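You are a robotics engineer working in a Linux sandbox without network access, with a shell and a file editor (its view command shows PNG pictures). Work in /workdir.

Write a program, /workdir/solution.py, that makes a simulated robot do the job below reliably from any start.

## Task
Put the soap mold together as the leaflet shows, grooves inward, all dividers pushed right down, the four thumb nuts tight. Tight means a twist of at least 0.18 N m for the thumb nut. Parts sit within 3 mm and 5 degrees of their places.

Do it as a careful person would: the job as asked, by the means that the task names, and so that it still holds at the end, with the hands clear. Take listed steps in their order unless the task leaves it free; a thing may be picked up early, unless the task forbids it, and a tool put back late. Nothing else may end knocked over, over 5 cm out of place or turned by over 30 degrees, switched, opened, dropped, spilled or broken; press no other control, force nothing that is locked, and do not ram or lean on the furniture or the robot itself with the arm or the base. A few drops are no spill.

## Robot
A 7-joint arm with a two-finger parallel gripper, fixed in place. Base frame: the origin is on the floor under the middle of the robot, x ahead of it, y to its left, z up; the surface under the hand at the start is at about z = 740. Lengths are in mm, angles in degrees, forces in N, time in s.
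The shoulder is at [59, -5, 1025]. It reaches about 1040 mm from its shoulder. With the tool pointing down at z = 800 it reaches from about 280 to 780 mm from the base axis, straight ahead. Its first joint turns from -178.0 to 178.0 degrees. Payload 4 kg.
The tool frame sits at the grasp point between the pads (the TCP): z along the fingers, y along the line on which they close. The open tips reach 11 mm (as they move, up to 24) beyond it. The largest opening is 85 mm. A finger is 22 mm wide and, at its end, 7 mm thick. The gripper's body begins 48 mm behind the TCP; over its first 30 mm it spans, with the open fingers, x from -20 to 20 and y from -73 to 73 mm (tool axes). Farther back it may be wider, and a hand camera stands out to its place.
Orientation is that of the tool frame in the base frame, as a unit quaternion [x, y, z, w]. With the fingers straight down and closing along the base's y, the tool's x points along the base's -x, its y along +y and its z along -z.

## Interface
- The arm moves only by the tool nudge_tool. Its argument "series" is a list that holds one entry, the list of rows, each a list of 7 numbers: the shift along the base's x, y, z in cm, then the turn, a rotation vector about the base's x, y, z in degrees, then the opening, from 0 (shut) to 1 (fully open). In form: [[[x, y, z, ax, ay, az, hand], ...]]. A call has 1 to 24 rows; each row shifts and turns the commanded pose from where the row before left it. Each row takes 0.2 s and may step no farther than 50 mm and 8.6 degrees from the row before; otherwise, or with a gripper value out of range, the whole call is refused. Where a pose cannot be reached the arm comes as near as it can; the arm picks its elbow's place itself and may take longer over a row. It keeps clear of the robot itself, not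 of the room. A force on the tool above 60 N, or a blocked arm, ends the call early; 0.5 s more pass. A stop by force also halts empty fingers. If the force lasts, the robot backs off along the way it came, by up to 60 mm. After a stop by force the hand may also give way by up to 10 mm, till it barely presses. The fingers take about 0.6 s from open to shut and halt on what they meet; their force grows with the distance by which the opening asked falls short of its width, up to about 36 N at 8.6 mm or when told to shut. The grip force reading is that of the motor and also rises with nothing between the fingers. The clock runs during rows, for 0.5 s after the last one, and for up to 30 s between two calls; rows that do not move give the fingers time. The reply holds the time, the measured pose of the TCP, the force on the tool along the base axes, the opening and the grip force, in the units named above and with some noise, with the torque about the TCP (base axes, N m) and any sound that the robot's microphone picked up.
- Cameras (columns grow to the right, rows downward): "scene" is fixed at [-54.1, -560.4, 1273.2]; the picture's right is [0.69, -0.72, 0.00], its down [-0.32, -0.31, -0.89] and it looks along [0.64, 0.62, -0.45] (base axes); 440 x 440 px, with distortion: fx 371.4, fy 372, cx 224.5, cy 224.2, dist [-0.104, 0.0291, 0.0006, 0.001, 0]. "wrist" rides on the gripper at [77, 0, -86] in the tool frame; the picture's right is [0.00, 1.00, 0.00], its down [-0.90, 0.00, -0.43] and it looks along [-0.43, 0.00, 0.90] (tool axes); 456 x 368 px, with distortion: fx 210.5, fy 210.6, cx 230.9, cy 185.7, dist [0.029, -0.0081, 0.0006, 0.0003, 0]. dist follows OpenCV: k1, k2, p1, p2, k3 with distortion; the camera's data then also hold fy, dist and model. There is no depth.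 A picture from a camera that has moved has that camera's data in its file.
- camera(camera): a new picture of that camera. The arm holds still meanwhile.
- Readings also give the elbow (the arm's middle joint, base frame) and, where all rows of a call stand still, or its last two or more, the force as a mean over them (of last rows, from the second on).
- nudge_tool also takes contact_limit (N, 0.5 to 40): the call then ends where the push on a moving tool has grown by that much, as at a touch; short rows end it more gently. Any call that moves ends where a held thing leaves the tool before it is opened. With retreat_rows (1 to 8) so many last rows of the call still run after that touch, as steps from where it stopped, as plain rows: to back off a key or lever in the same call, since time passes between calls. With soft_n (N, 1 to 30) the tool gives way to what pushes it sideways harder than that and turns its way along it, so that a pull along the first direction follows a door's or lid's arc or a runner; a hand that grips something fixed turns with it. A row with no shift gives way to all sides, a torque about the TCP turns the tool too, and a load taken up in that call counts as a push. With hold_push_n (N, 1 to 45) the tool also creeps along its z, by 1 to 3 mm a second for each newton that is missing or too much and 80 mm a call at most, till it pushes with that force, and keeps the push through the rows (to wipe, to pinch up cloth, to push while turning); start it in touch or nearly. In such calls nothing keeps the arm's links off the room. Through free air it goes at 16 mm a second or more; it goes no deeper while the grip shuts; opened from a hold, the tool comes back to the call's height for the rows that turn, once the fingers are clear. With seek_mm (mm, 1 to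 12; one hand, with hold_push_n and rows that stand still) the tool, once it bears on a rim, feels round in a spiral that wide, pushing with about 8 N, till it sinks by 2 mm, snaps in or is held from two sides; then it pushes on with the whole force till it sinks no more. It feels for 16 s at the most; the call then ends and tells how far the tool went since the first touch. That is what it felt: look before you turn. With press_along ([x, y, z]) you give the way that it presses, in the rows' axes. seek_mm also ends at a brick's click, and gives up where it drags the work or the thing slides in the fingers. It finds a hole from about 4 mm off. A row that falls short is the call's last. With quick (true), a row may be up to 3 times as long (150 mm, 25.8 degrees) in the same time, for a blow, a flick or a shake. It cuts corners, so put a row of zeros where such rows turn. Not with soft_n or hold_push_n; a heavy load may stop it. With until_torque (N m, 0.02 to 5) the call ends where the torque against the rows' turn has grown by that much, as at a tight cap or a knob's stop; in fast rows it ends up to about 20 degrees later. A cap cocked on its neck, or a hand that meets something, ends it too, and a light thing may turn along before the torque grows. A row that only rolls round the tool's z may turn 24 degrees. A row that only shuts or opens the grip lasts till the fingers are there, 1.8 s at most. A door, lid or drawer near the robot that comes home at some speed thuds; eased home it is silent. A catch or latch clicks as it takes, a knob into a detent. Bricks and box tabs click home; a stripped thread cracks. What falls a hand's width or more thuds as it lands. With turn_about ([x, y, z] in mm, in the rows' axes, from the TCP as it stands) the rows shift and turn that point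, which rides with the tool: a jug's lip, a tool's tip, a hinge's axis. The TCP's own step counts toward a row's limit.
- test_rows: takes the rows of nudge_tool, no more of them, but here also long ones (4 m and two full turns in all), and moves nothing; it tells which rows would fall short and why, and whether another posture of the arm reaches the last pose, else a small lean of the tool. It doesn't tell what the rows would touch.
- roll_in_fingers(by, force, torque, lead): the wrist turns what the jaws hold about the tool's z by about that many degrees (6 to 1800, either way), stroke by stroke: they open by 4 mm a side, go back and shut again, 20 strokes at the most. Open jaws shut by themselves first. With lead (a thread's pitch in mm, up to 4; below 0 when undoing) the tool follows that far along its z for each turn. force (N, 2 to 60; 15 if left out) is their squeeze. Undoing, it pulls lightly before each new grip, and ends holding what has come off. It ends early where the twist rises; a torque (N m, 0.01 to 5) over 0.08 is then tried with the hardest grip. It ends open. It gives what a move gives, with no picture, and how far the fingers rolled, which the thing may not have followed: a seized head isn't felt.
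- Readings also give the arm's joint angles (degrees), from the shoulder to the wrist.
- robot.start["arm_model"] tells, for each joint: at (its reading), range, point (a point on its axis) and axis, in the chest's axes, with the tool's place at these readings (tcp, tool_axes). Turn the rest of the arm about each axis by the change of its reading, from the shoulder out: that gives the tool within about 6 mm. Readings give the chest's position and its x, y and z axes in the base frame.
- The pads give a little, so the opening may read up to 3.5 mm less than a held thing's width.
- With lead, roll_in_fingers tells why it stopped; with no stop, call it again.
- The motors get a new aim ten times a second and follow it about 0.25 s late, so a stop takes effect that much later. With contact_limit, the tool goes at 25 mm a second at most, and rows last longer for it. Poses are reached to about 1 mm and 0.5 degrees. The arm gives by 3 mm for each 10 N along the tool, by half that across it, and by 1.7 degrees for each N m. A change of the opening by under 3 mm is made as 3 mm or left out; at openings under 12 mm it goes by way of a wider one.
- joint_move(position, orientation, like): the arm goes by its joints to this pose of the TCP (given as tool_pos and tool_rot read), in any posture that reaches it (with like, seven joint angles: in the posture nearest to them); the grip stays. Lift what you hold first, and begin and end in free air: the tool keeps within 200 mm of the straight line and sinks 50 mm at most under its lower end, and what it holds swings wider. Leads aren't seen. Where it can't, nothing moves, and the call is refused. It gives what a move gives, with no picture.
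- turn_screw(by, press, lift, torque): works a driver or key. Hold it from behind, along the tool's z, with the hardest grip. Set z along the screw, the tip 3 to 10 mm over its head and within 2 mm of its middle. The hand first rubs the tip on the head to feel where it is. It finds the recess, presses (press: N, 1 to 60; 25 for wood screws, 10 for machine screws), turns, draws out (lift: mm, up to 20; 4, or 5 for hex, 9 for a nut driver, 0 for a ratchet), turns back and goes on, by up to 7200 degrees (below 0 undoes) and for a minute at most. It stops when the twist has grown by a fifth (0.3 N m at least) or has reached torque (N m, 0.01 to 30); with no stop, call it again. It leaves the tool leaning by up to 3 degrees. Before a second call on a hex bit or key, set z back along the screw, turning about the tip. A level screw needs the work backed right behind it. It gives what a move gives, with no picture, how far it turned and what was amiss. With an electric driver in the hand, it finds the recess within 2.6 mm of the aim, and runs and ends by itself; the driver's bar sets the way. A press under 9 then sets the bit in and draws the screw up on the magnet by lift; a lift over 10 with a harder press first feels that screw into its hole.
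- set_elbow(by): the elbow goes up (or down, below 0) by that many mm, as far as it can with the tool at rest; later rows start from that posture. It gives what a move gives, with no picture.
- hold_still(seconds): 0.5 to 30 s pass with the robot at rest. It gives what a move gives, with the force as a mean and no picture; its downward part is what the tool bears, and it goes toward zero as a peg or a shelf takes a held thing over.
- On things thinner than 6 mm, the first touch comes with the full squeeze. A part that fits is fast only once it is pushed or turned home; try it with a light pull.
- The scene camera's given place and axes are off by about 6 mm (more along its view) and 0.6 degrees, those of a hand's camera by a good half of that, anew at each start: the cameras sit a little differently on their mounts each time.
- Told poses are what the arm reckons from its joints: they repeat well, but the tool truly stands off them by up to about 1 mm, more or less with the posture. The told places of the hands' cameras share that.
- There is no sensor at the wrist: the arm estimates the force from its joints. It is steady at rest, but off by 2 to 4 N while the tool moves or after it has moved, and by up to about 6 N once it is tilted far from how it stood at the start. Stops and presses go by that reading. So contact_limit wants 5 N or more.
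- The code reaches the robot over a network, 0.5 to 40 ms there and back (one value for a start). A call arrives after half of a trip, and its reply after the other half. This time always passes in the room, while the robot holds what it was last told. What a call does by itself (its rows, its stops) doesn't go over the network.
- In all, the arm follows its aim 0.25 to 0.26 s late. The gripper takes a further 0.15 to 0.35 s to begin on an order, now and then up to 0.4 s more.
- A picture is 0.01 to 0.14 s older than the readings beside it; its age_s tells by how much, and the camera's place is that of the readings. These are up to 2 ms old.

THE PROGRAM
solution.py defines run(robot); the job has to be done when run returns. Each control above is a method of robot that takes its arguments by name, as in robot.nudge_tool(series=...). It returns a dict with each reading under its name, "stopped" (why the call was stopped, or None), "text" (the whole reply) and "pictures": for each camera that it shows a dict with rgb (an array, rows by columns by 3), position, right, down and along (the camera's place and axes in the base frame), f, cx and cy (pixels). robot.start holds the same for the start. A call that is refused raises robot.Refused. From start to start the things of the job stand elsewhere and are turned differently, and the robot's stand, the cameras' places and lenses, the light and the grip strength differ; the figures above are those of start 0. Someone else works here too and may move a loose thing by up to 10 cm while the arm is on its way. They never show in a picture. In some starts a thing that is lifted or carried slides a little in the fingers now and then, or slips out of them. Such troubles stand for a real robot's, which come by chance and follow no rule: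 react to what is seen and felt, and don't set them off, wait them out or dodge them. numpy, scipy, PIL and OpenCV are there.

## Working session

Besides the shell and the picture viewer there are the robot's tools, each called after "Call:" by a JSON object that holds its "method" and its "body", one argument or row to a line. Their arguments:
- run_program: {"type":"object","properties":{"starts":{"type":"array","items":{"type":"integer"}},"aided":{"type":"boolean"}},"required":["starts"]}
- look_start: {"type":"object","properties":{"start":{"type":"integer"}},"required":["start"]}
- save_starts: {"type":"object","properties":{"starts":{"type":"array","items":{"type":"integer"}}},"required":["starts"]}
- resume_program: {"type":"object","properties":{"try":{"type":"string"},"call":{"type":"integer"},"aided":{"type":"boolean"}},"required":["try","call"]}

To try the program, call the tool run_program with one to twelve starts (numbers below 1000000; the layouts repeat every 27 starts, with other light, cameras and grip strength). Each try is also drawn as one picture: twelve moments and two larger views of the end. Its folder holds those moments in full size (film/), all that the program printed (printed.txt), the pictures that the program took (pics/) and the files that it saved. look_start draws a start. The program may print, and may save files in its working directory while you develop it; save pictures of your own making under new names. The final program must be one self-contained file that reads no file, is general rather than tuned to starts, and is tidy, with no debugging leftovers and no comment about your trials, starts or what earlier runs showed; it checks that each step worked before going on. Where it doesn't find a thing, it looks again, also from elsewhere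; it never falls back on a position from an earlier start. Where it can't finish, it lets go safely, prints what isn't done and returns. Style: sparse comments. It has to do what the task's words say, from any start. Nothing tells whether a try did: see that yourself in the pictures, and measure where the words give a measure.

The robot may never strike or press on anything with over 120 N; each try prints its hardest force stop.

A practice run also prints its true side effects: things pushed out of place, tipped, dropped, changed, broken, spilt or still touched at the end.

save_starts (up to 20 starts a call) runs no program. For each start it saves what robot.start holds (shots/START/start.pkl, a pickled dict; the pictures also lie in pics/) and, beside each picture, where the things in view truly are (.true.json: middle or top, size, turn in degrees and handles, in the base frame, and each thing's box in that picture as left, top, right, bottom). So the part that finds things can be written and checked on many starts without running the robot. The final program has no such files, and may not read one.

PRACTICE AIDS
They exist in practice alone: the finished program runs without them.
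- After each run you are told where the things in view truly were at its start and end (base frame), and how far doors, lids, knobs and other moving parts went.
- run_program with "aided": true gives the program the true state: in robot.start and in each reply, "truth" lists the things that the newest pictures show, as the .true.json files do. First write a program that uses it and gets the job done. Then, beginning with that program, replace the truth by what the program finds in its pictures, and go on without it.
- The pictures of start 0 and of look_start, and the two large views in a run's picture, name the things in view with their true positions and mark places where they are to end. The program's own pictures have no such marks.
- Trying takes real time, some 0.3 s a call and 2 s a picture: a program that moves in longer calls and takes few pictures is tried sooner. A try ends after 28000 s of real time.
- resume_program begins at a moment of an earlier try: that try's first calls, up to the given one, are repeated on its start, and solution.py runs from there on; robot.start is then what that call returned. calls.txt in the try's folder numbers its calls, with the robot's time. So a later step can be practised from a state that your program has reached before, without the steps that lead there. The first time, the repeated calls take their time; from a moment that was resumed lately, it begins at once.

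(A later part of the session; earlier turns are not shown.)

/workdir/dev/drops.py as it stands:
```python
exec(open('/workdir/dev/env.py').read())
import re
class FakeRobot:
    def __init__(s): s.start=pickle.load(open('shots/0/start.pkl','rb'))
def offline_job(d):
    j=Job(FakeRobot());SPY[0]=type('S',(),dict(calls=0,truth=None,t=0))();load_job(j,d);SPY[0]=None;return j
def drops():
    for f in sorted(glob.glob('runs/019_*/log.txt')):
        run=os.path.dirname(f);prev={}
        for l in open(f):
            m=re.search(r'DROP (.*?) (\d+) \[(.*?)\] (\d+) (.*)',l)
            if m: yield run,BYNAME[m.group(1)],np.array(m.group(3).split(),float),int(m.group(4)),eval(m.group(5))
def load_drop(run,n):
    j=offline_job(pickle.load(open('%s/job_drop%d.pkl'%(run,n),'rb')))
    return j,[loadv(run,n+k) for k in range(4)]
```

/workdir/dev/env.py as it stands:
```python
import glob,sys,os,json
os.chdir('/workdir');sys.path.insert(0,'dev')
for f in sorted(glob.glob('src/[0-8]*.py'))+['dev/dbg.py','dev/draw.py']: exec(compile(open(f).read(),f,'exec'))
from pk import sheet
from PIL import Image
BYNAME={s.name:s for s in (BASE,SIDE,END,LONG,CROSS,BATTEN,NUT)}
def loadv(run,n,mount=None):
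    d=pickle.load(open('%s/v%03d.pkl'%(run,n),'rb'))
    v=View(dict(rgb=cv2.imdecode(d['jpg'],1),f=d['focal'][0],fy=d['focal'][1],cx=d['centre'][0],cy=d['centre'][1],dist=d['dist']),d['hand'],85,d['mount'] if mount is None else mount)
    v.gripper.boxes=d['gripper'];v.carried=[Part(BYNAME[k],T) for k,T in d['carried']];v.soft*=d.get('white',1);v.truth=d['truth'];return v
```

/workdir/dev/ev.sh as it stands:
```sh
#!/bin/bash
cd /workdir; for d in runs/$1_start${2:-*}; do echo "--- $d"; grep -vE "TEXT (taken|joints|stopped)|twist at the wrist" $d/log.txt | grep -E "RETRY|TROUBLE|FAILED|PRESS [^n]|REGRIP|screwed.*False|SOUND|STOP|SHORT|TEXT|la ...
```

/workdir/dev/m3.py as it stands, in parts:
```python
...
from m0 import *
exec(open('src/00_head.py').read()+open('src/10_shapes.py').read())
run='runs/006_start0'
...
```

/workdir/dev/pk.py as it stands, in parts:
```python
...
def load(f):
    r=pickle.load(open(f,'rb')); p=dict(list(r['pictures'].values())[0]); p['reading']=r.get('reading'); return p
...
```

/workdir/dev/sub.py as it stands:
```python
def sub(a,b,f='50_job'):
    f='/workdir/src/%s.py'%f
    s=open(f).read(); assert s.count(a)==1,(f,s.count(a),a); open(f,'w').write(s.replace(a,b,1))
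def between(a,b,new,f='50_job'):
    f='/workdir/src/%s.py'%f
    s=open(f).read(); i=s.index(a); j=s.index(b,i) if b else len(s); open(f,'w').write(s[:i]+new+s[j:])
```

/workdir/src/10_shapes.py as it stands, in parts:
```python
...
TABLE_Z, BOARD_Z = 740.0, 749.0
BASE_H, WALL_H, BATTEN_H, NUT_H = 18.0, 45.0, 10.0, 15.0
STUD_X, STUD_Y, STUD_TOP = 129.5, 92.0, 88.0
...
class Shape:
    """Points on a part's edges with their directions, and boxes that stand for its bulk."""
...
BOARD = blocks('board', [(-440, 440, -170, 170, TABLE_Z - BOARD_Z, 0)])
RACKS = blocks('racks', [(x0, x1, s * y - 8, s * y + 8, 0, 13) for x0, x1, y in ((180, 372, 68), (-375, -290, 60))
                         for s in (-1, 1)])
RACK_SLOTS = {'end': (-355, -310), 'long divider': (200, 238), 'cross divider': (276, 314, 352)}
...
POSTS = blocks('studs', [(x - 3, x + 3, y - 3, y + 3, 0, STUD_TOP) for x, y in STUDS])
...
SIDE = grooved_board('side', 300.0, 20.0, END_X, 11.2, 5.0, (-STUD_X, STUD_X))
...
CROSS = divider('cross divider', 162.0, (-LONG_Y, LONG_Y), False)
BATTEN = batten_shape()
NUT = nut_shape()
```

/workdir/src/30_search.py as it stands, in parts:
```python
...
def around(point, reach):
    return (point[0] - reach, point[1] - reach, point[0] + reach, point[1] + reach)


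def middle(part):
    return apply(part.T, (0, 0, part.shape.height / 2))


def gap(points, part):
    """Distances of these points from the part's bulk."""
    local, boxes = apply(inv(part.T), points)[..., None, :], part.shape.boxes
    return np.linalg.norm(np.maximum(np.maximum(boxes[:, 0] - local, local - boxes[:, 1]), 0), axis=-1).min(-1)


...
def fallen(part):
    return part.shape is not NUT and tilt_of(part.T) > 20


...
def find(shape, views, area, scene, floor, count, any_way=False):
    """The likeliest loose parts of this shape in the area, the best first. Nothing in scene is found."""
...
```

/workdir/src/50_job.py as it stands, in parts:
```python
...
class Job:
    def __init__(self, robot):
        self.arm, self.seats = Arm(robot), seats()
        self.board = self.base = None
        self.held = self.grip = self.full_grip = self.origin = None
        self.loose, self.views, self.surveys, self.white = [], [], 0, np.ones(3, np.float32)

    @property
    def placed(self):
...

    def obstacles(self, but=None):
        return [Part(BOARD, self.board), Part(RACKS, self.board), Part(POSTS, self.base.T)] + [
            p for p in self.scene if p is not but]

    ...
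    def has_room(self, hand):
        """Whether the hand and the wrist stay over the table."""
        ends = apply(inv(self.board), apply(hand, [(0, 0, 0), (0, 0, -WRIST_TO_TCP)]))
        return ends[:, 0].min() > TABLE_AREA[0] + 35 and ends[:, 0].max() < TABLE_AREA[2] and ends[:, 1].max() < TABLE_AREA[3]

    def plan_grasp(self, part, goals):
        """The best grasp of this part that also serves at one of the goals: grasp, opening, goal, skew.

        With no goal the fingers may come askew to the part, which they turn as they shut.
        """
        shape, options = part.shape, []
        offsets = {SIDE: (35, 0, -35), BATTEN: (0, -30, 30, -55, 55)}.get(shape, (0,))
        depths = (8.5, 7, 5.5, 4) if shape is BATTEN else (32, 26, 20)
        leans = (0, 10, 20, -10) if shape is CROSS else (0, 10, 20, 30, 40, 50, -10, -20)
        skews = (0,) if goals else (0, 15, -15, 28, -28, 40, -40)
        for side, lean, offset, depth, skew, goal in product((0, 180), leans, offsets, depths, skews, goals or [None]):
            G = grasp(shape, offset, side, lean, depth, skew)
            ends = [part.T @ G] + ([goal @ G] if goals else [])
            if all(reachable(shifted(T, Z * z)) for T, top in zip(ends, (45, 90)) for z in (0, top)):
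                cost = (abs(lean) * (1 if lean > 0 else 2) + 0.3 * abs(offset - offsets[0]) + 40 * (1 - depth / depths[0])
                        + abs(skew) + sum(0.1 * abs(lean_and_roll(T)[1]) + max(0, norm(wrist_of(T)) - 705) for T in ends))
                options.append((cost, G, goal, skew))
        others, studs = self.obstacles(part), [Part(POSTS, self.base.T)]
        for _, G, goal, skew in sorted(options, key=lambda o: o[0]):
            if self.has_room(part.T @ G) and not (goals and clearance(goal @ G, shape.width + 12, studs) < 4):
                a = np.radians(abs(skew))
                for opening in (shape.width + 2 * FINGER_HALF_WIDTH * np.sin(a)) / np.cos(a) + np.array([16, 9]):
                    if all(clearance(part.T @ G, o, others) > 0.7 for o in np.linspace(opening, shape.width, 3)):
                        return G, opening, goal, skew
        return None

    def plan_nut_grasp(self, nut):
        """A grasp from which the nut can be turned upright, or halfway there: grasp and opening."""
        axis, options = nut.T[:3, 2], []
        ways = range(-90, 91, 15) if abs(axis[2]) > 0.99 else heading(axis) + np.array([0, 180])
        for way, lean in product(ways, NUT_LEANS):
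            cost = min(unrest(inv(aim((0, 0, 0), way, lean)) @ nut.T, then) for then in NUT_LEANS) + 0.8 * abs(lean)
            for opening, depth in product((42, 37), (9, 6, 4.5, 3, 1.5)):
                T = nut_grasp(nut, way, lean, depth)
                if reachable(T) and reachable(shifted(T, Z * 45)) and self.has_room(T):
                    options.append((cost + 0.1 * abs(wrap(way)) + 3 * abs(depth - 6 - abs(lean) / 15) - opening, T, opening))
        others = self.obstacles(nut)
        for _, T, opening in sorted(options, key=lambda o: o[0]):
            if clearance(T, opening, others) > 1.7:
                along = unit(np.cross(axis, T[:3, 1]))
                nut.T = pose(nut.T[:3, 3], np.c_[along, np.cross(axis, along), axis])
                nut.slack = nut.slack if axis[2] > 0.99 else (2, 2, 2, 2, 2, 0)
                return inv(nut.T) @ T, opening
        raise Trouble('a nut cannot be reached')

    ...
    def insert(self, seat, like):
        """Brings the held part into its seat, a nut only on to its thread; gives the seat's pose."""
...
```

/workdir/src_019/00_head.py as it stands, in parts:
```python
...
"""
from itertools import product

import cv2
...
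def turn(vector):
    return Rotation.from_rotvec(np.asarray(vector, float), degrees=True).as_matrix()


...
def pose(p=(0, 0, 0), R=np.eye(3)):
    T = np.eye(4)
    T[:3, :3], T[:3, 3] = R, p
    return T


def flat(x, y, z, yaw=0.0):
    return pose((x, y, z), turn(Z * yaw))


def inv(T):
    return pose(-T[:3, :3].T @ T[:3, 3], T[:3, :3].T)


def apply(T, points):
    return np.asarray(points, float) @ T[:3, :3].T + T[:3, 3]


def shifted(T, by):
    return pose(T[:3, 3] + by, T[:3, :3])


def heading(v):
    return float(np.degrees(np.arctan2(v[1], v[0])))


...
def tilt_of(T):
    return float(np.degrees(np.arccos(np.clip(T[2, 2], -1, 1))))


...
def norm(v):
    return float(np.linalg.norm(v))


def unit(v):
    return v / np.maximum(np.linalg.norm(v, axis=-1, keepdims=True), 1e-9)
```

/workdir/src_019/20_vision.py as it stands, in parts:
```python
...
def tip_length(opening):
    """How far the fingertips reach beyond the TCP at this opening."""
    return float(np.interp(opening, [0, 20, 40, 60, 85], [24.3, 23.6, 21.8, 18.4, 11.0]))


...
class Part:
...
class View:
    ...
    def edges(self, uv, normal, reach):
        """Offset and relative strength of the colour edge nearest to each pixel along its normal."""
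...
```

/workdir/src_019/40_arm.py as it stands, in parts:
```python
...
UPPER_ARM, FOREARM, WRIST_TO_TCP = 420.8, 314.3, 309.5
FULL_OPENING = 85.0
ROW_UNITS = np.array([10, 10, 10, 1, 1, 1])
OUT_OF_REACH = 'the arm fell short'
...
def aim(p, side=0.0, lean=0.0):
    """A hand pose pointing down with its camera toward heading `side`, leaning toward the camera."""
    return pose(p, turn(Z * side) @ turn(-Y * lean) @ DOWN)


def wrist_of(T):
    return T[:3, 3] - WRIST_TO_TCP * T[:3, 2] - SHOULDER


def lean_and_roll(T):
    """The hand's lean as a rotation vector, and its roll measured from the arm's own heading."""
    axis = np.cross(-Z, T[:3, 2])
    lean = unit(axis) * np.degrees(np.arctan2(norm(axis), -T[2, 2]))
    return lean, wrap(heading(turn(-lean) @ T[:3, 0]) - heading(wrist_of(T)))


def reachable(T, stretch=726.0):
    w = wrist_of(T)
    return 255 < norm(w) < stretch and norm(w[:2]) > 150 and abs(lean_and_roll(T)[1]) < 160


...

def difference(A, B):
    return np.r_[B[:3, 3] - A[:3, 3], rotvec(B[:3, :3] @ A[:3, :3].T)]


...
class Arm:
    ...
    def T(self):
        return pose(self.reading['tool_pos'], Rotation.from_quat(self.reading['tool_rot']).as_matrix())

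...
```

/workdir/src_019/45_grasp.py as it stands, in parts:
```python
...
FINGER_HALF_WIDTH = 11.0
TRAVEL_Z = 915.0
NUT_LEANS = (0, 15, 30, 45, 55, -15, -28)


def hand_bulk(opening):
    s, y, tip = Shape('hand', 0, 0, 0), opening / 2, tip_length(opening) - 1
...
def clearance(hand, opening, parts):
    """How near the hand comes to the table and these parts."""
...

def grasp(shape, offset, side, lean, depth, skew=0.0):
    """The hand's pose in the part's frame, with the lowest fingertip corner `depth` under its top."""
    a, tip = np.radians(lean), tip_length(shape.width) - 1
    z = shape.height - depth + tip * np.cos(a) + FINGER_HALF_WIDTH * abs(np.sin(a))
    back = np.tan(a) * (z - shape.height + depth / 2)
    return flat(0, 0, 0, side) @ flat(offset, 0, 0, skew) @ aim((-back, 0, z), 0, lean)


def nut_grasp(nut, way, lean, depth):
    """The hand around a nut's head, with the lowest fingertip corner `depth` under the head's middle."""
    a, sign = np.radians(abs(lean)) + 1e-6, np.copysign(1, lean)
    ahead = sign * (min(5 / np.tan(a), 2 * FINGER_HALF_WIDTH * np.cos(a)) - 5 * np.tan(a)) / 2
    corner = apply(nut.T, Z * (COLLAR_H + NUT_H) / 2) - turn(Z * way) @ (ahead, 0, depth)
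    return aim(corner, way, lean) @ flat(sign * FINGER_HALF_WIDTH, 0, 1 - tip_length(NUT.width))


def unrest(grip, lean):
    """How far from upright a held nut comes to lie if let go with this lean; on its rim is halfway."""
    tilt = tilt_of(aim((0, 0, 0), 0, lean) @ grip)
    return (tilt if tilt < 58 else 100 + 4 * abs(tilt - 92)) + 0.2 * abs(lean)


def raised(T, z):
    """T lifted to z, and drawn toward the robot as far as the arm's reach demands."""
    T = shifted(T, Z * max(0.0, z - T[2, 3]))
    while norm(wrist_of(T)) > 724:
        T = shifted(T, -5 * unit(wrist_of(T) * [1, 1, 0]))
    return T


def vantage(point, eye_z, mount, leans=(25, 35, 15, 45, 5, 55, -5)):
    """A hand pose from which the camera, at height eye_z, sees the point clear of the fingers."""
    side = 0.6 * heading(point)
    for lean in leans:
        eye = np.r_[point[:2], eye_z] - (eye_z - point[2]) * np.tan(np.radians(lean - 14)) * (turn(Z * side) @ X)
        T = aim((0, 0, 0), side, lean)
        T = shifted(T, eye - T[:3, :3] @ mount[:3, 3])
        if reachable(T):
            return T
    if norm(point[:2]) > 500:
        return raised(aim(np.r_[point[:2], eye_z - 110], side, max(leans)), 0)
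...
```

```bash
cd /workdir && cat > /tmp/g1.py <<'EOF'
exec(open('/workdir/dev/drops.py').read())
for i,(run,shape,at,n,truth) in enumerate(drops()):
    j=offline_job(pickle.load(open('%s/job_drop%d.pkl'%(run,n),'rb')))
    new=[t for t in truth if not any(norm(middle(p)-t[0])<10 for p in j.scene)]
    if not new: print(run[14:],n,shape.name[:5],'none');continue
    t=min(new,key=lambda t:norm(np.array(t[0])[:2]-at[:2]))
    b=apply(inv(j.board),t[0]);m=apply(inv(j.base.T),t[0])
    print(i,run[14:],n,shape.name[:5],'h%3d'%(at[2]-749),'board',np.round(b).astype(int),'mold',np.round(m[:2]).astype(int),'yaw',t[1],'tilt',t[2],'placed',len(j.placed))
EOF
python3 /tmp/g1.py; python3 dev/t22.py 017 019 | tail -30
```

```text
0 11 16 side h106 board [-201    1   22] mold [-202  -34] yaw -179.0 tilt 0 placed 0
1 11 42 end h128 board [-162   25   16] mold [-163  -10] yaw -179.0 tilt 58 placed 0
2 11 49 end h128 board [-78  21  40] mold [-79 -15] yaw 1.0 tilt 0 placed 0
3 11 56 long  h129 board [107  35  20] mold [106  -1] yaw -28.0 tilt 90 placed 0
4 11 63 long  h130 board [237  -2  23] mold [236 -39] yaw 1.0 tilt 3 placed 0
5 11 70 cross h130 board [277   0  23] mold [276 -36] yaw 1.0 tilt 3 placed 0
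6 11 77 cross h130 board [64 20 23] mold [ 63 -16] yaw 2.0 tilt 93 placed 0
7 11 84 cross h129 board [64 20 23] mold [ 63 -16] yaw 2.0 tilt 93 placed 0
8 12 16 side h130 board [-194  -23   10] mold [-194  -58] yaw -169.0 tilt 90 placed 0
9 12 23 side h127 board [-195  -23   10] mold [-195  -58] yaw -169.0 tilt 90 placed 0
10 12 35 end h130 board [-310   -1   22] mold [-310  -36] yaw -180.0 tilt 0 placed 0
11 12 42 end h107 board [-355    1   22] mold [-355  -34] yaw 0.0 tilt 0 placed 0
12 12 49 long  h129 board [112  30  20] mold [112  -5] yaw -28.0 tilt 90 placed 0
13 12 56 long  h108 board [239   1  23] mold [239 -33] yaw 0.0 tilt 3 placed 0
14 12 63 cross h129 board [160  15  22] mold [160 -20] yaw -1.0 tilt 86 placed 0
15 12 70 cross h129 board [81 20 24] mold [ 81 -14] yaw 0.0 tilt 94 placed 0
16 12 77 cross h130 board [352  -4  22] mold [352 -38] yaw 0.0 tilt 0 placed 0
17 15 16 side h110 board [-201  -32   22] mold [-201  -67] yaw 7.0 tilt 0 placed 0
18 15 23 side h130 board [-201  -32   22] mold [-201  -67] yaw 7.0 tilt 0 placed 0
19 15 30 end h109 board [-309    0   22] mold [-310  -35] yaw 180.0 tilt 0 placed 0
20 15 37 end h129 board [-309    0   22] mold [-310  -35] yaw 180.0 tilt 0 placed 0
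21 15 44 long  h108 board [201  -1  22] mold [200 -36] yaw 0.0 tilt 0 placed 0
22 15 51 long  h130 board [137  -9  33] mold [136 -45] yaw 24.0 tilt 103 placed 0
23 15 58 cross h130 board [277  -2  22] mold [276 -37] yaw 0.0 tilt 0 placed 0
24 15 65 cross h129 board [277  -2  22] mold [276 -37] yaw 0.0 tilt 0 placed 0
25 15 74 cross h130 board [238   5  22] mold [237 -30] yaw 0.0 tilt 0 placed 0
26 17 16 side h130 board [-200    2   22] mold [-200  -33] yaw 180.0 tilt 0 placed 0
27 17 23 side h130 board [-113   61   57] mold [-113   26] yaw 45.0 tilt 8 placed 0
28 17 30 end h129 board [-310    2   22] mold [-310  -33] yaw 180.0 tilt 0 placed 0
29 17 37 end h130 board [-103  -38   23] mold [-103  -73] yaw 30.0 tilt 90 placed 0
30 17 44 long  h130 board [200  -3  22] mold [200 -40] yaw 0.0 tilt 0 placed 0
31 17 51 long  h108 board [238  -2  22] mold [238 -38] yaw 0.0 tilt 0 placed 0
32 17 58 cross h130 board [18  8 20] mold [ 18 -28] yaw 11.0 tilt 90 placed 0
33 17 65 cross h107 board [314  -3  22] mold [314 -39] yaw 0.0 tilt 0 placed 0
34 17 72 cross h130 board [314  -3  22] mold [314 -39] yaw 0.0 tilt 0 placed 0
35 3 50 long  h129 board [168  -1  28] mold [167  -2] yaw 0.0 tilt 37 placed 4
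36 3 57 long  h129 board [166  -2  19] mold [165  -3] yaw -1.0 tilt 35 placed 4
37 3 64 cross h129 board [276   0  23] mold [275  -2] yaw -2.0 tilt 3 placed 4
38 3 71 cross h130 board [278   1  22] mold [277  -2] yaw -2.0 tilt 0 placed 4
39 3 78 cross h130 board [217 -12  20] mold [216 -13] yaw 3.0 tilt 90 placed 4
40 5 109 long  h130 board [199  -5  23] mold [195 -25] yaw 0.0 tilt 4 placed 2
41 5 116 long  h129 board [120  -2  35] mold [116 -21] yaw 55.0 tilt 95 placed 2
42 5 123 cross h129 board [108  17  42] mold [103  -2] yaw -14.0 tilt 101 placed 2
43 5 130 cross h130 board [318  -8  31] mold [314 -29] yaw 2.0 tilt 7 placed 2
44 5 137 cross h130 board [108  17  42] mold [103  -2] yaw -14.0 tilt 101 placed 2
45 6 81 long  h130 board [163 -15  49] mold [161  10] yaw 20.0 tilt 90 placed 4
46 6 88 long  h130 board [ 63 -40  56] mold [ 61 -14] yaw 42.0 tilt 90 placed 4
47 6 95 cross h128 board [-32 -25  24] mold [-34   1] yaw 9.0 tilt 80 placed 4
48 6 102 cross h129 board [-33 -25  23] mold [-35   1] yaw 9.0 tilt 81 placed 4
49 6 109 cross h130 board [352   0  22] mold [350  24] yaw 0.0 tilt 0 placed 4
50 8 50 long  h129 board [196 -23  16] mold [196 -41] yaw 10.0 tilt 90 placed 4
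51 8 57 long  h130 board [239   4  23] mold [239 -14] yaw 0.0 tilt 3 placed 4
52 8 64 cross h129 board [197  16  20] mold [197  -2] yaw -3.0 tilt 90 placed 4
53 8 71 cross h129 board [197  16  20] mold [197  -2] yaw -3.0 tilt 90 placed 4
54 8 78 cross h130 board [263   5  16] mold [263 -12] yaw 0.0 tilt 90 placed 4
55 9 16 side h107 board [-200    0   22] mold [-200  -34] yaw 180.0 tilt 0 placed 0
56 9 23 side h129 board [-98  73  58] mold [-98  38] yaw 50.0 tilt 26 placed 0
57 9 30 end h131 board [-310    1   22] mold [-310  -32] yaw 180.0 tilt 0 placed 0
58 9 37 end h130 board [-310    1   22] mold [-310  -32] yaw 180.0 tilt 0 placed 0
59 9 44 long  h129 board [118  13  20] mold [118 -22] yaw -26.0 tilt 90 placed 0
60 9 51 long  h130 board [118  13  20] mold [118 -22] yaw -26.0 tilt 90 placed 0
61 9 58 cross h130 board [275   0  23] mold [275 -36] yaw 0.0 tilt 3 placed 0
62 9 65 cross h129 board [314  -2  22] mold [314 -38] yaw 0.0 tilt 0 placed 0
63 9 72 cross h130 board [275   0  22] mold [275 -36] yaw 0.0 tilt 5 placed 0
('batten', 0) 52 lag [0.2  0.97 1.58] diff [0.27 0.64 0.99 1.59] Fz [0.7  2.29 3.7 ]
('batten', 1) 52 lag [0.48 1.26 1.52] diff [0.97 1.29 1.66 2.22] Fz [0.6 2.4 3.9]
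('cross', 0) 30 lag [0.27 0.68 1.1 ] diff [0.34 0.7  0.76 1.36] Fz [0.4  1.75 2.8 ]
('cross', 1) 30 lag [0.26 0.99 1.21] diff [0.33 0.86 1.18 1.52] Fz [0.8  1.71 2.  ]
('end', 0) 26 lag [0.15 0.71 1.59] diff [0.28 0.89 1.25 1.76] Fz [-0.15  0.9   1.6 ]
('end', 1) 26 lag [0.31 0.8  1.16] diff [0.39 0.77 1.27 1.5 ] Fz [0.1  1.35 1.9 ]
('long', 0) 20 lag [-0.03  0.54  1.09] diff [0.04 0.68 1.03 1.4 ] Fz [0.6  1.32 2.7 ]
('long', 1) 20 lag [0.42 1.02 1.26] diff [0.52 1.02 1.76 2.11] Fz [0.5  1.63 2.1 ]
('side', 0) 64 lag [0.18 0.71 1.16] diff [0.64 1.23 2.04 3.02] Fz [-1.    0.37  1.1 ]
('side', 1) 64 lag [0.4  1.16 1.5 ] diff [0.69 1.32 2.06 2.56] Fz [-1.3 -0.1  1.3]
side [4, 4, 4, 4, 4, 4, 4, 4, 4, 4, 4, 4, 4, 4, 4, 4, 4, 4, 4, 4, 4, 4, 4, 4, 4, 4, 4, 4, 5, 5, 10, 20]
end [2, 2, 2, 2, 2, 2, 2, 2, 2, 2, 2, 2, 2, 2, 2, 2, 2, 2, 2, 2, 2, 2, 2, 3, 6, 8]
long [2, 2, 2, 2, 2, 2, 2, 2, 2, 2, 2, 2, 2, 2, 2, 2, 2, 2, 2, 3]
cross [2, 2, 2, 2, 2, 2, 2, 2, 2, 2, 2, 2, 2, 2, 2, 2, 2, 2, 2, 2, 2, 2, 2, 2, 2, 2, 2, 3, 3, 3]
batten [4, 4, 4, 4, 4, 4, 4, 4, 4, 4, 4, 4, 4, 4, 5, 5, 6, 7, 7, 8, 8, 9, 10, 12, 20, 26]
017_start18 end 23.7 2 [[[-0.4, 0.3], [0.3, 0.2]], [[0.3, 0.4], [0.3, -0.4]]]
017_start18 cross 20.2 0 []
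017_start2/ batten 44.5 34 [[[0.8, 0.5], [0.4, 0.9]], [[-0.8, 0.3], [0.6, 0.7]], [[0.4, 0.6], [1.0, 0.3]], [[1.4, 2.4], [2.6, 3.3]]]
017_start20 batten 41.1 34 [[[-0.2, -1.2], [-0.4, -1.3]], [[0.7, 0.8], [0.8, 1.2]], [[-0.5, -1.6], [0.2, -1.4]], [[2.4, 2.6]]]
017_start21 cross 28.7 2 [[[-0.3, -0.0], [0.4, 0.1]], [[0.6, 0.6], [0.9, 1.0]]]
017_start21 batten 31.7 36 [[[0.4, 0.3], [0.3, 0.1]], [[0.3, 1.3], [-0.4, -0.0]], [[0.7, -0.3], [1.4, -0.5]], [[1.8, 3.4]]]
017_start4/ end 25.5 2 [[[-0.4, -0.1], [-0.4, -0.8]], [[0.5, 1.4], [0.7, 0.7]]]
017_start4/ end 24.7 11 [[[-0.7, -0.5], [0.2, -0.2]], [[0.8, 0.6], [1.0, 0.8]]]
017_start4/ long 21.9 12 [[[-0.0, -0.2], [0.1, -0.4]], [[1.6, 2.4], [3.5, 3.5]]]
017_start7/ batten 40.0 34 [[[0.5, -0.4], [-0.1, -1.4]], [[1.0, 1.0], [1.0, 1.1]], [[1.1, -0.4], [0.4, -1.0]], [[2.3, 3.2]]]
019_start6/ end 22.6 2 [[[-0.7, -0.5], [0.0, 0.1]], [[1.5, 1.5], [0.9, 0.7]]]
019_start6/ end 22.6 2 [[[1.0, 1.4], [1.0, 1.2]], [[-1.0, -0.7], [-0.8, -0.8]]]
019_start6/ end 22.6 2 [[[0.5, 0.4], [0.3, 1.1]], [[0.8, 0.5], [0.7, 0.4]]]
019_start6/ end 22.6 2 [[[1.0, 1.4], [0.7, 1.4]], [[-0.1, -0.1], [-0.6, -0.6]]]
019_start6/ end 22.8 7 [[[-0.4, -1.2], [0.3, -0.3]], [[1.3, 1.3], [0.9, 1.1]]]
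```

```bash
cd /workdir && N=30 W=150 dev/ev.sh 017; N=12 W=150 dev/ev.sh 019 | grep -v "SOUND\|STOP" | head -60
```

```text
--- runs/017_start13
 120   lay nut 0.22983652855773332 180.0
 713   lay nut 0.4347785401299037 152.0
1428   lay nut 2.5027309977046515 165.0
--- runs/017_start14
 899    TEXT out of reach, approached as far as the arm can: row 9 (row 9: joint 6, 7 at its end (1 is at the shoulder); short by 3.0 mm and 7.0 degre
 899    SHORT [   6.9   -45.4     0.1    27.97   -8.32 -107.93] houlder); short by 3.0 mm and 7.0 degrees)
 899 RETRY the arm was stopped on its way
 901    TEXT out of reach, approached as far as the arm can: row 1 (row 1: joint 6, 7 at its end (1 is at the shoulder); short by 1.0 mm and 3.0 degre
 901    SHORT [   8.5   -54.6   -35.2    37.1    -6.35 -129.7 ] houlder); short by 1.0 mm and 3.0 degrees)
 901 RETRY the arm was stopped on its way
 904    TEXT out of reach, approached as far as the arm can: row 1 (row 1: joint 6, 7 at its end (1 is at the shoulder); short by 1.0 mm and 3.0 degre
 904    SHORT [   9.6   -54.    -35.1    37.1    -6.34 -129.69] houlder); short by 1.0 mm and 3.0 degrees)
 904 RETRY the arm was stopped on its way
 906    TEXT out of reach, approached as far as the arm can: row 1 (row 1: joint 6, 7 at its end (1 is at the shoulder); short by 1.0 mm and 3.0 degre
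 906    SHORT [  10.1   -53.4   -35.1    37.1    -6.34 -129.69] houlder); short by 1.0 mm and 3.0 degrees)
 906 RETRY the arm was stopped on its way
 908    TEXT out of reach, approached as far as the arm can: row 1 (row 1: joint 6, 7 at its end (1 is at the shoulder); short by 1.0 mm and 3.0 degre
 908    SHORT [  10.2   -53.4   -36.2    36.97   -6.49 -129.14] houlder); short by 1.0 mm and 3.0 degrees)
 908 RETRY the arm was stopped on its way
 910    TEXT out of reach, approached as far as the arm can: row 1 (row 1: joint 6, 7 at its end (1 is at the shoulder); short by 1.0 mm and 3.0 degre
 910    SHORT [  11.4   -52.1   -36.2    37.23   -5.87 -129.1 ] houlder); short by 1.0 mm and 3.0 degrees)
 910 RETRY the arm was stopped on its way
 912    TEXT out of reach, approached as far as the arm can: row 1 (row 1: joint 6, 7 at its end (1 is at the shoulder); short by 1.0 mm and 3.0 degre
 912    SHORT [  11.9   -51.4   -36.2    37.09   -6.02 -128.51] houlder); short by 1.0 mm and 3.0 degrees)
 912 RETRY the arm was stopped on its way
 914    TEXT out of reach, approached as far as the arm can: row 1 (row 1: joint 6, 7 at its end (1 is at the shoulder); short by 1.0 mm and 3.0 degre
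 914    SHORT [  13.5   -51.5   -36.     37.09   -6.02 -128.51] houlder); short by 1.0 mm and 3.0 degrees)
 914 RETRY the arm was stopped on its way
 914 TROUBLE the arm was stopped on its way
--- runs/017_start16
 119   lay nut 0.22258651546260974 180.0
 142   lay nut 0.10002532923533819 180.0
 168   lay nut 0.1214821926830787 180.0
 665    SHORT [-0.5   0.1  -3.7   0.31 -0.05 -0.32] ow: [307.2, -207.9, 1295.1]
 665 RETRY the arm was stopped on its way
 704 RETRY the batten is not where it was
1046   lay nut 2.873119305820727 165.0
1308    STOP stopped in row 9: the held thing left the tool; the commanded pose is now the measured one
1308    TEXT heard: thud
1308 RETRY a part slipped out of the fingers
1577   lay nut 0.16410982994330048 152.0
--- runs/017_start18
 230    FAILED {'name': 'mold end', 'centre': [608.0, 236.0, 790.0], 'size': [173.0, 10.0, 45.0], 'yaw': 178.0, 'tilt': 0, 'foot_top_z': [767.0, 812.0
 436    STOP stopped in row 4: the held thing left the tool; the commanded pose is now the measured one
 436 RETRY a part slipped out of the fingers
 578    FAILED {'name': 'cross divider', 'centre': [604.0, 77.0, 822.0], 'size': [162.0, 4.0, 45.0], 'yaw': -2.0, 'tilt': 0, 'foot_top_z': [800.0, 845
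 765   lay nut 0.2993187693829565 165.0
--- runs/017_start19
 593 RETRY the fingers missed the batten
 594    SHORT [-1.    1.1  -5.8   0.56 -0.07  0.38] 76.4, 57.0]
 597    SHORT [ 1.2  -1.8   5.4  -0.34  0.24  0.01] 90.4, 61.2]
1175   lay nut 0.05749934898847929 165.0
1439   lay nut 9.610306493141579 152.0
--- runs/017_start2
 656    FAILED {'name': 'clamp batten', 'centre': [633.0, 218.0, 819.0], 'size': [34.0, 204.0, 10.0], 'yaw': -88.0, 'tilt': 1, 'foot_top_z': [813.0, 8
 674    REGRIP 34.0
--- runs/017_start20
 115   lay nut 0.3408035174445878 180.0
 140   lay nut 0.11619642622200727 180.0
 164   lay nut 0.3411619090937631 180.0
 187   lay nut 0.644891455413353 180.0
 535    STOP stopped in row 4: the held thing left the tool; the commanded pose is now the measured one
 535 RETRY a part slipped out of the fingers
 772    FAILED {'name': 'clamp batten', 'centre': [614.0, 275.0, 817.0], 'size': [34.0, 204.0, 10.0], 'yaw': 90.0, 'tilt': 0, 'foot_top_z': [812.0, 82
 791    REGRIP 34.0
--- runs/017_start21
 123   lay nut 0.11434873360623089 180.0
 500    FAILED {'name': 'cross divider', 'centre': [633.0, 95.0, 789.0], 'size': [162.0, 4.0, 45.0], 'yaw': 2.0, 'tilt': 0, 'foot_top_z': [767.0, 812.
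 834    FAILED {'name': 'clamp batten', 'centre': [637.0, -33.0, 817.0], 'size': [34.0, 204.0, 10.0], 'yaw': -89.0, 'tilt': 0, 'foot_top_z': [812.0, 8
 851    REGRIP 33.9
--- runs/017_start4
  73    REGRIP 20.0
 216    FAILED {'name': 'mold end', 'centre': [542.0, 293.0, 790.0], 'size': [173.0, 10.0, 45.0], 'yaw': -175.0, 'tilt': 0, 'foot_top_z': [767.0, 812.
 329    FAILED {'name': 'mold end', 'centre': [561.0, 64.0, 817.0], 'size': [173.0, 10.0, 45.0], 'yaw': 4.0, 'tilt': 12, 'foot_top_z': [777.0, 857.0]}
 347    REGRIP 10.1
 404   PRESS end [0.08 0.08]
 516    FAILED {'name': 'long divider', 'centre': [526.0, 178.0, 830.0], 'size': [226.0, 4.0, 45.0], 'yaw': 95.0, 'tilt': 2, 'foot_top_z': [804.0, 857
 767 RETRY the batten is not where it was
 810    REGRIP 34.0
1552   lay nut 10.993220582464716 152.0
--- runs/017_start7
 121   lay nut 0.0007494372350178262 180.0
 146   lay nut 0.0032833283963650426 180.0
 170   lay nut 0.3387138473769183 180.0
 219    STOP stopped in row 4: the held thing left the tool; the commanded pose is now the measured one
 219 RETRY a part slipped out of the fingers
 644    STOP stopped in row 1: the force on the tool passed its limit at 60 N (the readings are from after the stop); the commanded pose is now the me
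 644    TEXT stops so far: 1, the hardest at 60 N
 644 RETRY the fingers missed the batten
 645    TEXT stops so far: 1, the hardest at 60 N
 647    TEXT stops so far: 1, the hardest at 60 N
 651    TEXT stops so far: 1, the hardest at 60 N
 653    TEXT stops so far: 1, the hardest at 60 N
 658    TEXT stops so far: 1, the hardest at 60 N
 660    TEXT stops so far: 1, the hardest at 60 N
 663    TEXT stops so far: 1, the hardest at 60 N
 663    TEXT stops so far: 1, the hardest at 60 N
 666    TEXT stops so far: 1, the hardest at 60 N
 668    STOP stopped in row 1: the held thing left the tool; the commanded pose is now the measured one
 668    TEXT stops so far: 1, the hardest at 60 N
 668 RETRY a part slipped out of the fingers
 669    TEXT stops so far: 1, the hardest at 60 N
 671    TEXT stops so far: 1, the hardest at 60 N
 674    TEXT stops so far: 1, the hardest at 60 N
 676    TEXT stops so far: 1, the hardest at 60 N
 682    TEXT stops so far: 1, the hardest at 60 N
 684    TEXT stops so far: 1, the hardest at 60 N
 687    TEXT stops so far: 1, the hardest at 60 N
 689    TEXT stops so far: 1, the hardest at 60 N
 691    TEXT stops so far: 1, the hardest at 60 N
 693    TEXT stops so far: 1, the hardest at 60 N
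--- runs/019_start10
 123   lay nut 0.0005286520640141277 180.0
 149   lay nut 0.0038134803204782322 180.0
 167 TROUBLE the nut is not where it was
 194   lay nut 0.11268107593317729 180.0
 481   lay nut 6.697333706273878 152.0
--- runs/019_start11
 104 TROUBLE the side is not where it was
 118 TROUBLE the side is not where it was
 142    TEXT heard: thud
 166    TEXT heard: thud
 188    TEXT heard: thud
 232    TEXT heard: thud
 256    TEXT heard: thud
 280    TEXT heard: thud
--- runs/019_start12
  65    TEXT heard: thud
  88    TEXT heard: thud
 106 TROUBLE the fingers met something beside the end
 177    TEXT heard: thud
 219    TEXT heard: thud
 240    TEXT heard: thud
--- runs/019_start14
--- runs/019_start15
 223    TEXT heard: thud
 248    TEXT heard: thud
--- runs/019_start17
  89    TEXT heard: thud
 200    TEXT heard: thud
 242    TEXT heard: thud
--- runs/019_start3
 119   lay nut 0.11406155079726626 180.0
 145   lay nut 0.23009502141026575 180.0
 350    TEXT heard: thud
 446    TEXT heard: thud
--- runs/019_start4
  64    TEXT heard: thud
  64 TROUBLE a part slipped out of the fingers
 275   PRESS batten [0.04 0.14]
--- runs/019_start5
 178    FAILED {'name': 'grooved side', 'centre': [507.0, 93.0, 832.0], 'size': [300.0, 20.0, 45.0], 'yaw': 91.0, 'tilt': 4, 'foot_top_z': [800.0, 864
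 274 TROUBLE the side is not where it was
 366 TROUBLE a part slipped out of the fingers
 436    FAILED {'name': 'mold end', 'centre': [599.0, 210.0, 831.0], 'size': [173.0, 10.0, 45.0], 'yaw': -178.0, 'tilt': 2, 'foot_top_z': [805.0, 857.
 504    FAILED {'name': 'mold end', 'centre': [596.0, 209.0, 832.0], 'size': [173.0, 10.0, 45.0], 'yaw': -178.0, 'tilt': 2, 'foot_top_z': [807.0, 857.
 556    FAILED {'name': 'mold end', 'centre': [595.0, 210.0, 831.0], 'size': [173.0, 10.0, 45.0], 'yaw': -177.0, 'tilt': 3, 'foot_top_z': [804.0, 857.
 624    FAILED {'name': 'mold end', 'centre': [592.0, 208.0, 832.0], 'size': [173.0, 10.0, 45.0], 'yaw': -177.0, 'tilt': 2, 'foot_top_z': [806.0, 857.
 629 TROUBLE the end does not go in
 676    FAILED {'name': 'mold end', 'centre': [601.0, -8.0, 824.0], 'size': [173.0, 10.0, 45.0], 'yaw': 4.0, 'tilt': 8, 'foot_top_z': [789.0, 858.0]} 
 728    FAILED {'name': 'mold end', 'centre': [599.0, -20.0, 822.0], 'size': [173.0, 10.0, 45.0], 'yaw': 3.0, 'tilt': 10, 'foot_top_z': [785.0, 859.0]
 745    REGRIP 10.1
--- runs/019_start6
 119   lay nut 0.11872776071455948 180.0
 143   lay nut 0.11138714141564962 180.0
 169   lay nut 0.01126146956800361 180.0
 193   lay nut 0.11610077252235135 180.0
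 378    FAILED {'name': 'mold end', 'centre': [590.0, 77.0, 814.0], 'size': [173.0, 10.0, 45.0], 'yaw': -1.0, 'tilt': 14, 'foot_top_z': [771.0, 856.0]
 417    FAILED {'name': 'mold end', 'centre': [590.0, 76.0, 821.0], 'size': [173.0, 10.0, 45.0], 'yaw': -1.0, 'tilt': 9, 'foot_top_z': [785.0, 857.0]}
 437    REGRIP 10.0
 468    FAILED {'name': 'mold end', 'centre': [591.0, 76.0, 812.0], 'size': [173.0, 10.0, 45.0], 'yaw': -1.0, 'tilt': 16, 'foot_top_z': [767.0, 857.0]
```

```bash
cd /workdir && cp -r src src_020 && cat > /tmp/p1.py <<'EOF'
import sys;sys.path.insert(0,'/workdir/dev')
from sub import *
sub("from itertools import product\n","from collections import namedtuple\nfrom itertools import islice, product\n",'00_head')
# shapes
sub("BASE_H, WALL_H, BATTEN_H, NUT_H = 18.0, 45.0, 10.0, 15.0","BASE_H, WALL_H, BATTEN_H, NUT_H, RAIL_H = 18.0, 45.0, 10.0, 15.0, 14.0",'10_shapes')
sub("s * y + 8, 0, 13) for x0, x1, y in ((180, 372, 68), (-375, -290, 60))\n                         for s in (-1, 1)])",
    "s * y + 8, 0, RAIL_H)\n                         for x0, x1, y in ((180, 372, 68), (-375, -290, 60)) for s in (-1, 1)])",'10_shapes')
# arm
between("def reachable(","def difference(",'''def elbow_angles(w):
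    """The upper arm's angle from upright and the elbow's bend for this place of the wrist."""
    d = min(norm(w), UPPER_ARM + FOREARM - 1)
    bend = 180 - np.degrees(np.arccos((UPPER_ARM ** 2 + FOREARM ** 2 - d * d) / (2 * UPPER_ARM * FOREARM)))
    lift = np.degrees(np.arccos((UPPER_ARM ** 2 + d * d - FOREARM ** 2) / (2 * UPPER_ARM * d)))
    return 90 - np.degrees(np.arcsin(w[2] / norm(w))) - lift, bend


def reachable(T, stretch=726.0):
    w = wrist_of(T)
    if not (255 < norm(w) < stretch and norm(w[:2]) > 150):
        return False
    slope = np.radians(sum(elbow_angles(w)))
    forearm = np.r_[np.sin(slope) * unit(w[:2]), np.cos(slope)]
    return forearm @ T[:3, 2] > np.cos(np.radians(WRIST_BEND)) and abs(lean_and_roll(T)[1]) < 160 - 50 * abs(T[2, 1])


def elbow_up(T):
    """Joint angles near those that reach T with the elbow on top."""
    w = wrist_of(T)
    (upper, bend), (lean, roll) = elbow_angles(w), lean_and_roll(T)
    return [float(a) for a in (heading(w), upper, 0, bend, 0, 180 - upper - bend - norm(lean), roll)]


''','40_arm')
sub("FULL_OPENING = 85.0\n","FULL_OPENING, WRIST_BEND = 85.0, 112.0\n",'40_arm')
# grasps
between("def grasp(","def nut_grasp(",'''def grasp(shape, offset, side, lean, depth, skew=0.0):
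    """The hand's pose in the part's frame, with the lowest fingertip corner `depth` under its top."""
    a, tip = np.radians(lean), tip_length(shape.width) - 1
    z = shape.height - depth + tip * np.cos(a) + FINGER_HALF_WIDTH * abs(np.sin(a))
    back = np.tan(a) * (z - shape.height + depth / 2)
    return flat(0, 0, 0, side) @ flat(offset, 0, 0, skew) @ aim((-back, 0, z), 0, lean)


def top_grasps(shape, skews=(0,)):
    """Grasps of a standing part; fingers that come askew turn it as they shut."""
    offsets = {SIDE: (35, 0, -35), BATTEN: (0, -30, 30, -55, 55)}.get(shape, (0,))
    depths = (8.5, 7, 5.5, 4) if shape is BATTEN else (32, 26, 20)
    leans = (0, 10, 20, -10) if shape is CROSS else (0, 10, 20, 30, 40, 50, -10, -20)
    for side, lean, offset, depth, skew in product((0, 180), leans, offsets, depths, skews):
        cost = abs(lean) * (1 if lean > 0 else 2) + 0.3 * abs(offset - offsets[0]) + 40 * (1 - depth / depths[0]) + abs(skew)
        a = np.radians(abs(skew))
        yield Grasp(grasp(shape, offset, side, lean, depth, skew), grasp(shape, offset, side, lean, depth),
                    (shape.width + 2 * FINGER_HALF_WIDTH * np.sin(a)) / np.cos(a), cost)


def face_grasps(part):
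    """Grasps of a fallen part by its faces; fingers that come more steeply raise its top as they shut."""
    shape = part.shape
    for side, lean, offset, depth, cant in product((0, 180), (0, 25, -25), (0, 20, -20, 35, -35, 50, -50), (24, 15), (0, 12, 24)):
        G, rise = grasp(shape, offset, side, lean, depth), -np.sign(part.T[2, 1]) * cant
        top = apply(pose(R=turn(X * rise)), Z * (shape.height - depth / 2))
        yield Grasp(pose(R=turn(X * rise)) @ G, G, shape.width + 2 * abs(top[1]) + depth * np.sin(np.radians(cant)),
                    0.6 * abs(lean) + 0.3 * abs(offset) + 2 * (24 - depth) + cant)


def edge_grasps(part):
    """Grasps of a lying part from above, by its long edges."""
    shape, size = part.shape, (0, part.shape.width, part.shape.height)
    up = unit(part.T[2, :3] * [0, 1, 1])
    if abs(up[2]) > 0.55:
        return
    frame = pose(Z * shape.height / 2, np.c_[X, np.cross(up, X), up])
    span, height = np.abs(frame[:3, 1:3].T) @ size
    for side, lean, offset in product((0, 180), (0, 15, 30, -15), (0, 30, -30, 55, -55)):
        G = frame @ flat(0, 0, -height / 2) @ grasp(Shape(shape.name, shape.length, span, height), offset, side, lean, height - 3)
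        yield Grasp(G, G, span, 2 * abs(lean) + 0.2 * abs(offset))


def way_out(part, hand):
    """The way in which open fingers come off a part."""
    out = unit(np.cross(part.T[:3, 0], hand[:3, 1]))
    return Z if part.shape is NUT else -np.sign(out @ hand[:3, 2]) * out


''','45_grasp')
sub("NUT_LEANS = (0, 15, 30, 45, 55, -15, -28)\n","""NUT_LEANS = (0, 15, 30, 45, 55, -15, -28)
# the hand's pose in a part's frame before and after the pads have squared the part, and the opening that it needs
Grasp = namedtuple('Grasp', 'hand squared opening cost')
""",'45_grasp')

between("    def plan_grasp(","    def plan_nut_grasp(",'''    def plan_grasp(self, part, grasps, goals=()):
        """The best of these grasps that is clear and also serves at one of the goals, and that goal."""
        options = []
        for G, goal in product(grasps, goals or [None]):
            ends = [part.T @ G.hand] + ([goal @ G.squared] if goals else [])
            if all(reachable(shifted(T, Z * z)) for T, top in zip(ends, (45, 90)) for z in (0, top)) and self.has_room(ends[0]):
                strain = sum(0.1 * abs(lean_and_roll(T)[1]) + max(0, norm(wrist_of(T)) - 705) for T in ends)
                options.append((G.cost + strain + self.whim(), G, goal))
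        others, mold = self.obstacles(part), [Part(POSTS, self.base.T)] + [p for p in self.placed if p is not part]
        for _, G, goal in sorted(options, key=lambda o: o[0]):
            hand, span = part.T @ G.hand, span_of(part.shape, G.squared)
            above = shifted(hand, 45 * way_out(part, hand))
            if goals and clearance(goal @ G.squared, span + 12, mold[:1]) < 4:
                continue
            for opening in G.opening + np.array([16, 9]):
                way = [(hand, o) for o in np.linspace(opening, span, 3)]
                way += [((hand + above) / 2, opening)] + [(shifted(above, Z * z), max(opening, 50)) for z in (0, 40)] if fallen(part) else []
                if all(clearance(T, o, others) > 0.7 for T, o in way):
                    return G._replace(opening=opening), goal
        return None, None

    def perches(self, part):
        """Poses flat on the near side's top from which a part can be taken by its faces."""
        shape, studs = part.shape, Part(POSTS, self.base.T)
        lying = pose(R=turn(X * 90)) @ flat(0, 0, -shape.height / 2, 180 * (part.T[2, 1] < 0))
        for yaw, x in product((60, -60, 90, -90, 30, -30, 0), (80, 40, 0)):
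            perch = Part(shape, self.base.T @ flat(np.copysign(x, yaw), -STUD_Y, BASE_H + WALL_H + shape.width / 2, yaw) @ lying)
            if gap(apply(perch.T, shape.points), studs).min() > 8 and self.plan_grasp(perch, face_grasps(perch))[0]:
                yield perch.T

''')
sub("def way_out(part, hand):",'''def span_of(shape, G):
    """A part's size between the pads."""
    return float(np.abs(G[:3, 1]) @ (shape.length, shape.width, shape.height))


def way_out(part, hand):''','45_grasp')
sub('''        self.loose, self.views, self.surveys, self.white = [], [], 0, np.ones(3, np.float32)
''','''        self.loose, self.views, self.surveys, self.white = [], [], 0, np.ones(3, np.float32)
        self.homes, self.attempt, self.random = {}, 0, np.random.default_rng(0)
''')
sub('''    def obstacles(self''','''    def whim(self):
        """A chance cost, so that a step that failed is not done in the same way again."""
        return self.random.uniform(0, 15 * self.attempt)

    def obstacles(self''')
EOF
python3 /tmp/p1.py && cat > /tmp/g2.py <<'EOF'
exec(open('/workdir/dev/drops.py').read())
# cache the found poses of the dataset
k,m=int(sys.argv[1]),int(sys.argv[2]);out={}
for i,(run,shape,at,n,truth) in enumerate(drops()):
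    if i%m!=k: continue
    j,views=load_drop(run,n)
    new=[t for t in truth if not any(norm(middle(p)-t[0])<10 for p in j.scene)]
    t=min(new,key=lambda t:norm(np.array(t[0])[:2]-at[:2]))
    if t[2]<6 and abs(t[0][2]-771.5)<2: continue
    r=find(shape,views,around(at,200),j.scene,j.floor,1,True)
    if r: out[i]=(run,n,shape.name,r[0].T,t)
pickle.dump(out,open('/tmp/found%d.pkl'%k,'wb'))
EOF
(python3 /tmp/g2.py 0 2 & python3 /tmp/g2.py 1 2; wait); ls /tmp/found*
```

```text
/tmp/found0.pkl
/tmp/found1.pkl
```

```bash
cd /workdir && cat > /tmp/g3.py <<'EOF'
exec(open('/workdir/dev/drops.py').read())
F={**pickle.load(open('/tmp/found0.pkl','rb')),**pickle.load(open('/tmp/found1.pkl','rb'))}
def gd(p,G):
    if G is None: return '-'
    h=p.T@G.hand;l,r=lean_and_roll(h);return 'ok(lean %.0f roll %.0f x %.0f o %.0f)'%(norm(l),r,G.hand[0,3],G.opening)
for i in sorted(F):
    run,n,name,T,t=F[i]
    j=offline_job(pickle.load(open('%s/job_drop%d.pkl'%(run,n),'rb')))
    p=Part(BYNAME[name],T);j.loose.append(p);t0=time.time()
    s='%d %s tilt %.0f/%d z %.0f'%(i,name[:5],tilt_of(T),t[2],middle(p)[2]-749)
    if not fallen(p): s+=' top '+gd(p,j.plan_grasp(p,top_grasps(p.shape))[0])
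    else: s+=' face '+gd(p,j.plan_grasp(p,face_grasps(p))[0])+' edge '+gd(p,j.plan_grasp(p,edge_grasps(p))[0])
    print(s,'%.1fs'%(time.time()-t0),flush=True)
EOF
python3 /tmp/g3.py
```

```text
3 long  tilt 90/90 z 19 face - edge ok(lean 0 roll -28 x 0 o 61) 0.0s
6 cross tilt 91/93 z 23 face - edge ok(lean 2 roll -2 x 0 o 61) 0.1s
7 cross tilt 2/93 z 23 top ok(lean 2 roll 18 x 0 o 20) 0.0s
8 side tilt 89/90 z 10 face - edge ok(lean 30 roll -45 x 63 o 54) 0.2s
9 side tilt 90/90 z 11 face - edge ok(lean 0 roll -30 x 0 o 61) 0.1s
12 long  tilt 91/90 z 20 face - edge ok(lean 0 roll -37 x 0 o 61) 0.1s
14 cross tilt 87/86 z 22 face - edge ok(lean 2 roll -5 x 0 o 61) 0.2s
15 cross tilt 93/94 z 23 face - edge ok(lean 1 roll -12 x 0 o 61) 0.2s
22 long  tilt 3/103 z 23 top ok(lean 3 roll 16 x 0 o 20) 0.0s
27 side tilt 8/8 z 57 top ok(lean 8 roll 24 x 35 o 36) 0.0s
29 end tilt 90/90 z 23 face - edge ok(lean 1 roll 2 x 30 o 61) 0.2s
32 cross tilt 94/90 z 19 face - edge ok(lean 0 roll -3 x 0 o 61) 0.2s
35 long  tilt 36/37 z 29 face ok(lean 13 roll -2 x 0 o 50) edge - 0.3s
36 long  tilt 90/35 z 17 face - edge ok(lean 0 roll 6 x 0 o 61) 0.4s
39 cross tilt 88/90 z 20 face - edge ok(lean 0 roll 12 x 0 o 61) 0.4s
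41 long  tilt 95/95 z 35 face - edge ok(lean 7 roll 56 x 0 o 61) 0.3s
42 cross tilt 103/101 z 43 face - edge ok(lean 11 roll -13 x 0 o 61) 0.1s
43 cross tilt 3/7 z 27 top ok(lean 3 roll 28 x 0 o 20) 0.0s
44 cross tilt 101/101 z 42 face - edge ok(lean 10 roll -13 x 0 o 61) 0.1s
45 long  tilt 90/90 z 48 face ok(lean 68 roll 57 x 50 o 50) edge ok(lean 24 roll 21 x 0 o 54) 0.1s
46 long  tilt 90/90 z 56 face - edge ok(lean 19 roll 23 x 0 o 61) 0.4s
47 cross tilt 81/80 z 23 face - edge ok(lean 0 roll -15 x 0 o 61) 0.4s
48 cross tilt 81/81 z 31 face ok(lean 57 roll -44 x -50 o 57) edge ok(lean 4 roll -70 x 0 o 61) 0.4s
50 long  tilt 92/90 z 16 face - edge ok(lean 0 roll 19 x 30 o 54) 0.5s
52 cross tilt 91/90 z 19 face - edge ok(lean 0 roll 6 x 0 o 61) 0.4s
53 cross tilt 89/90 z 16 face - edge ok(lean 0 roll 16 x 0 o 61) 0.4s
54 cross tilt 88/90 z 20 face - edge ok(lean 0 roll 7 x 0 o 61) 0.4s
56 side tilt 26/26 z 58 face ok(lean 26 roll 44 x 0 o 36) edge - 0.1s
59 long  tilt 91/90 z 20 face - edge ok(lean 0 roll -23 x 0 o 61) 0.2s
60 long  tilt 90/90 z 20 face - edge ok(lean 0 roll -23 x 0 o 61) 0.2s
```

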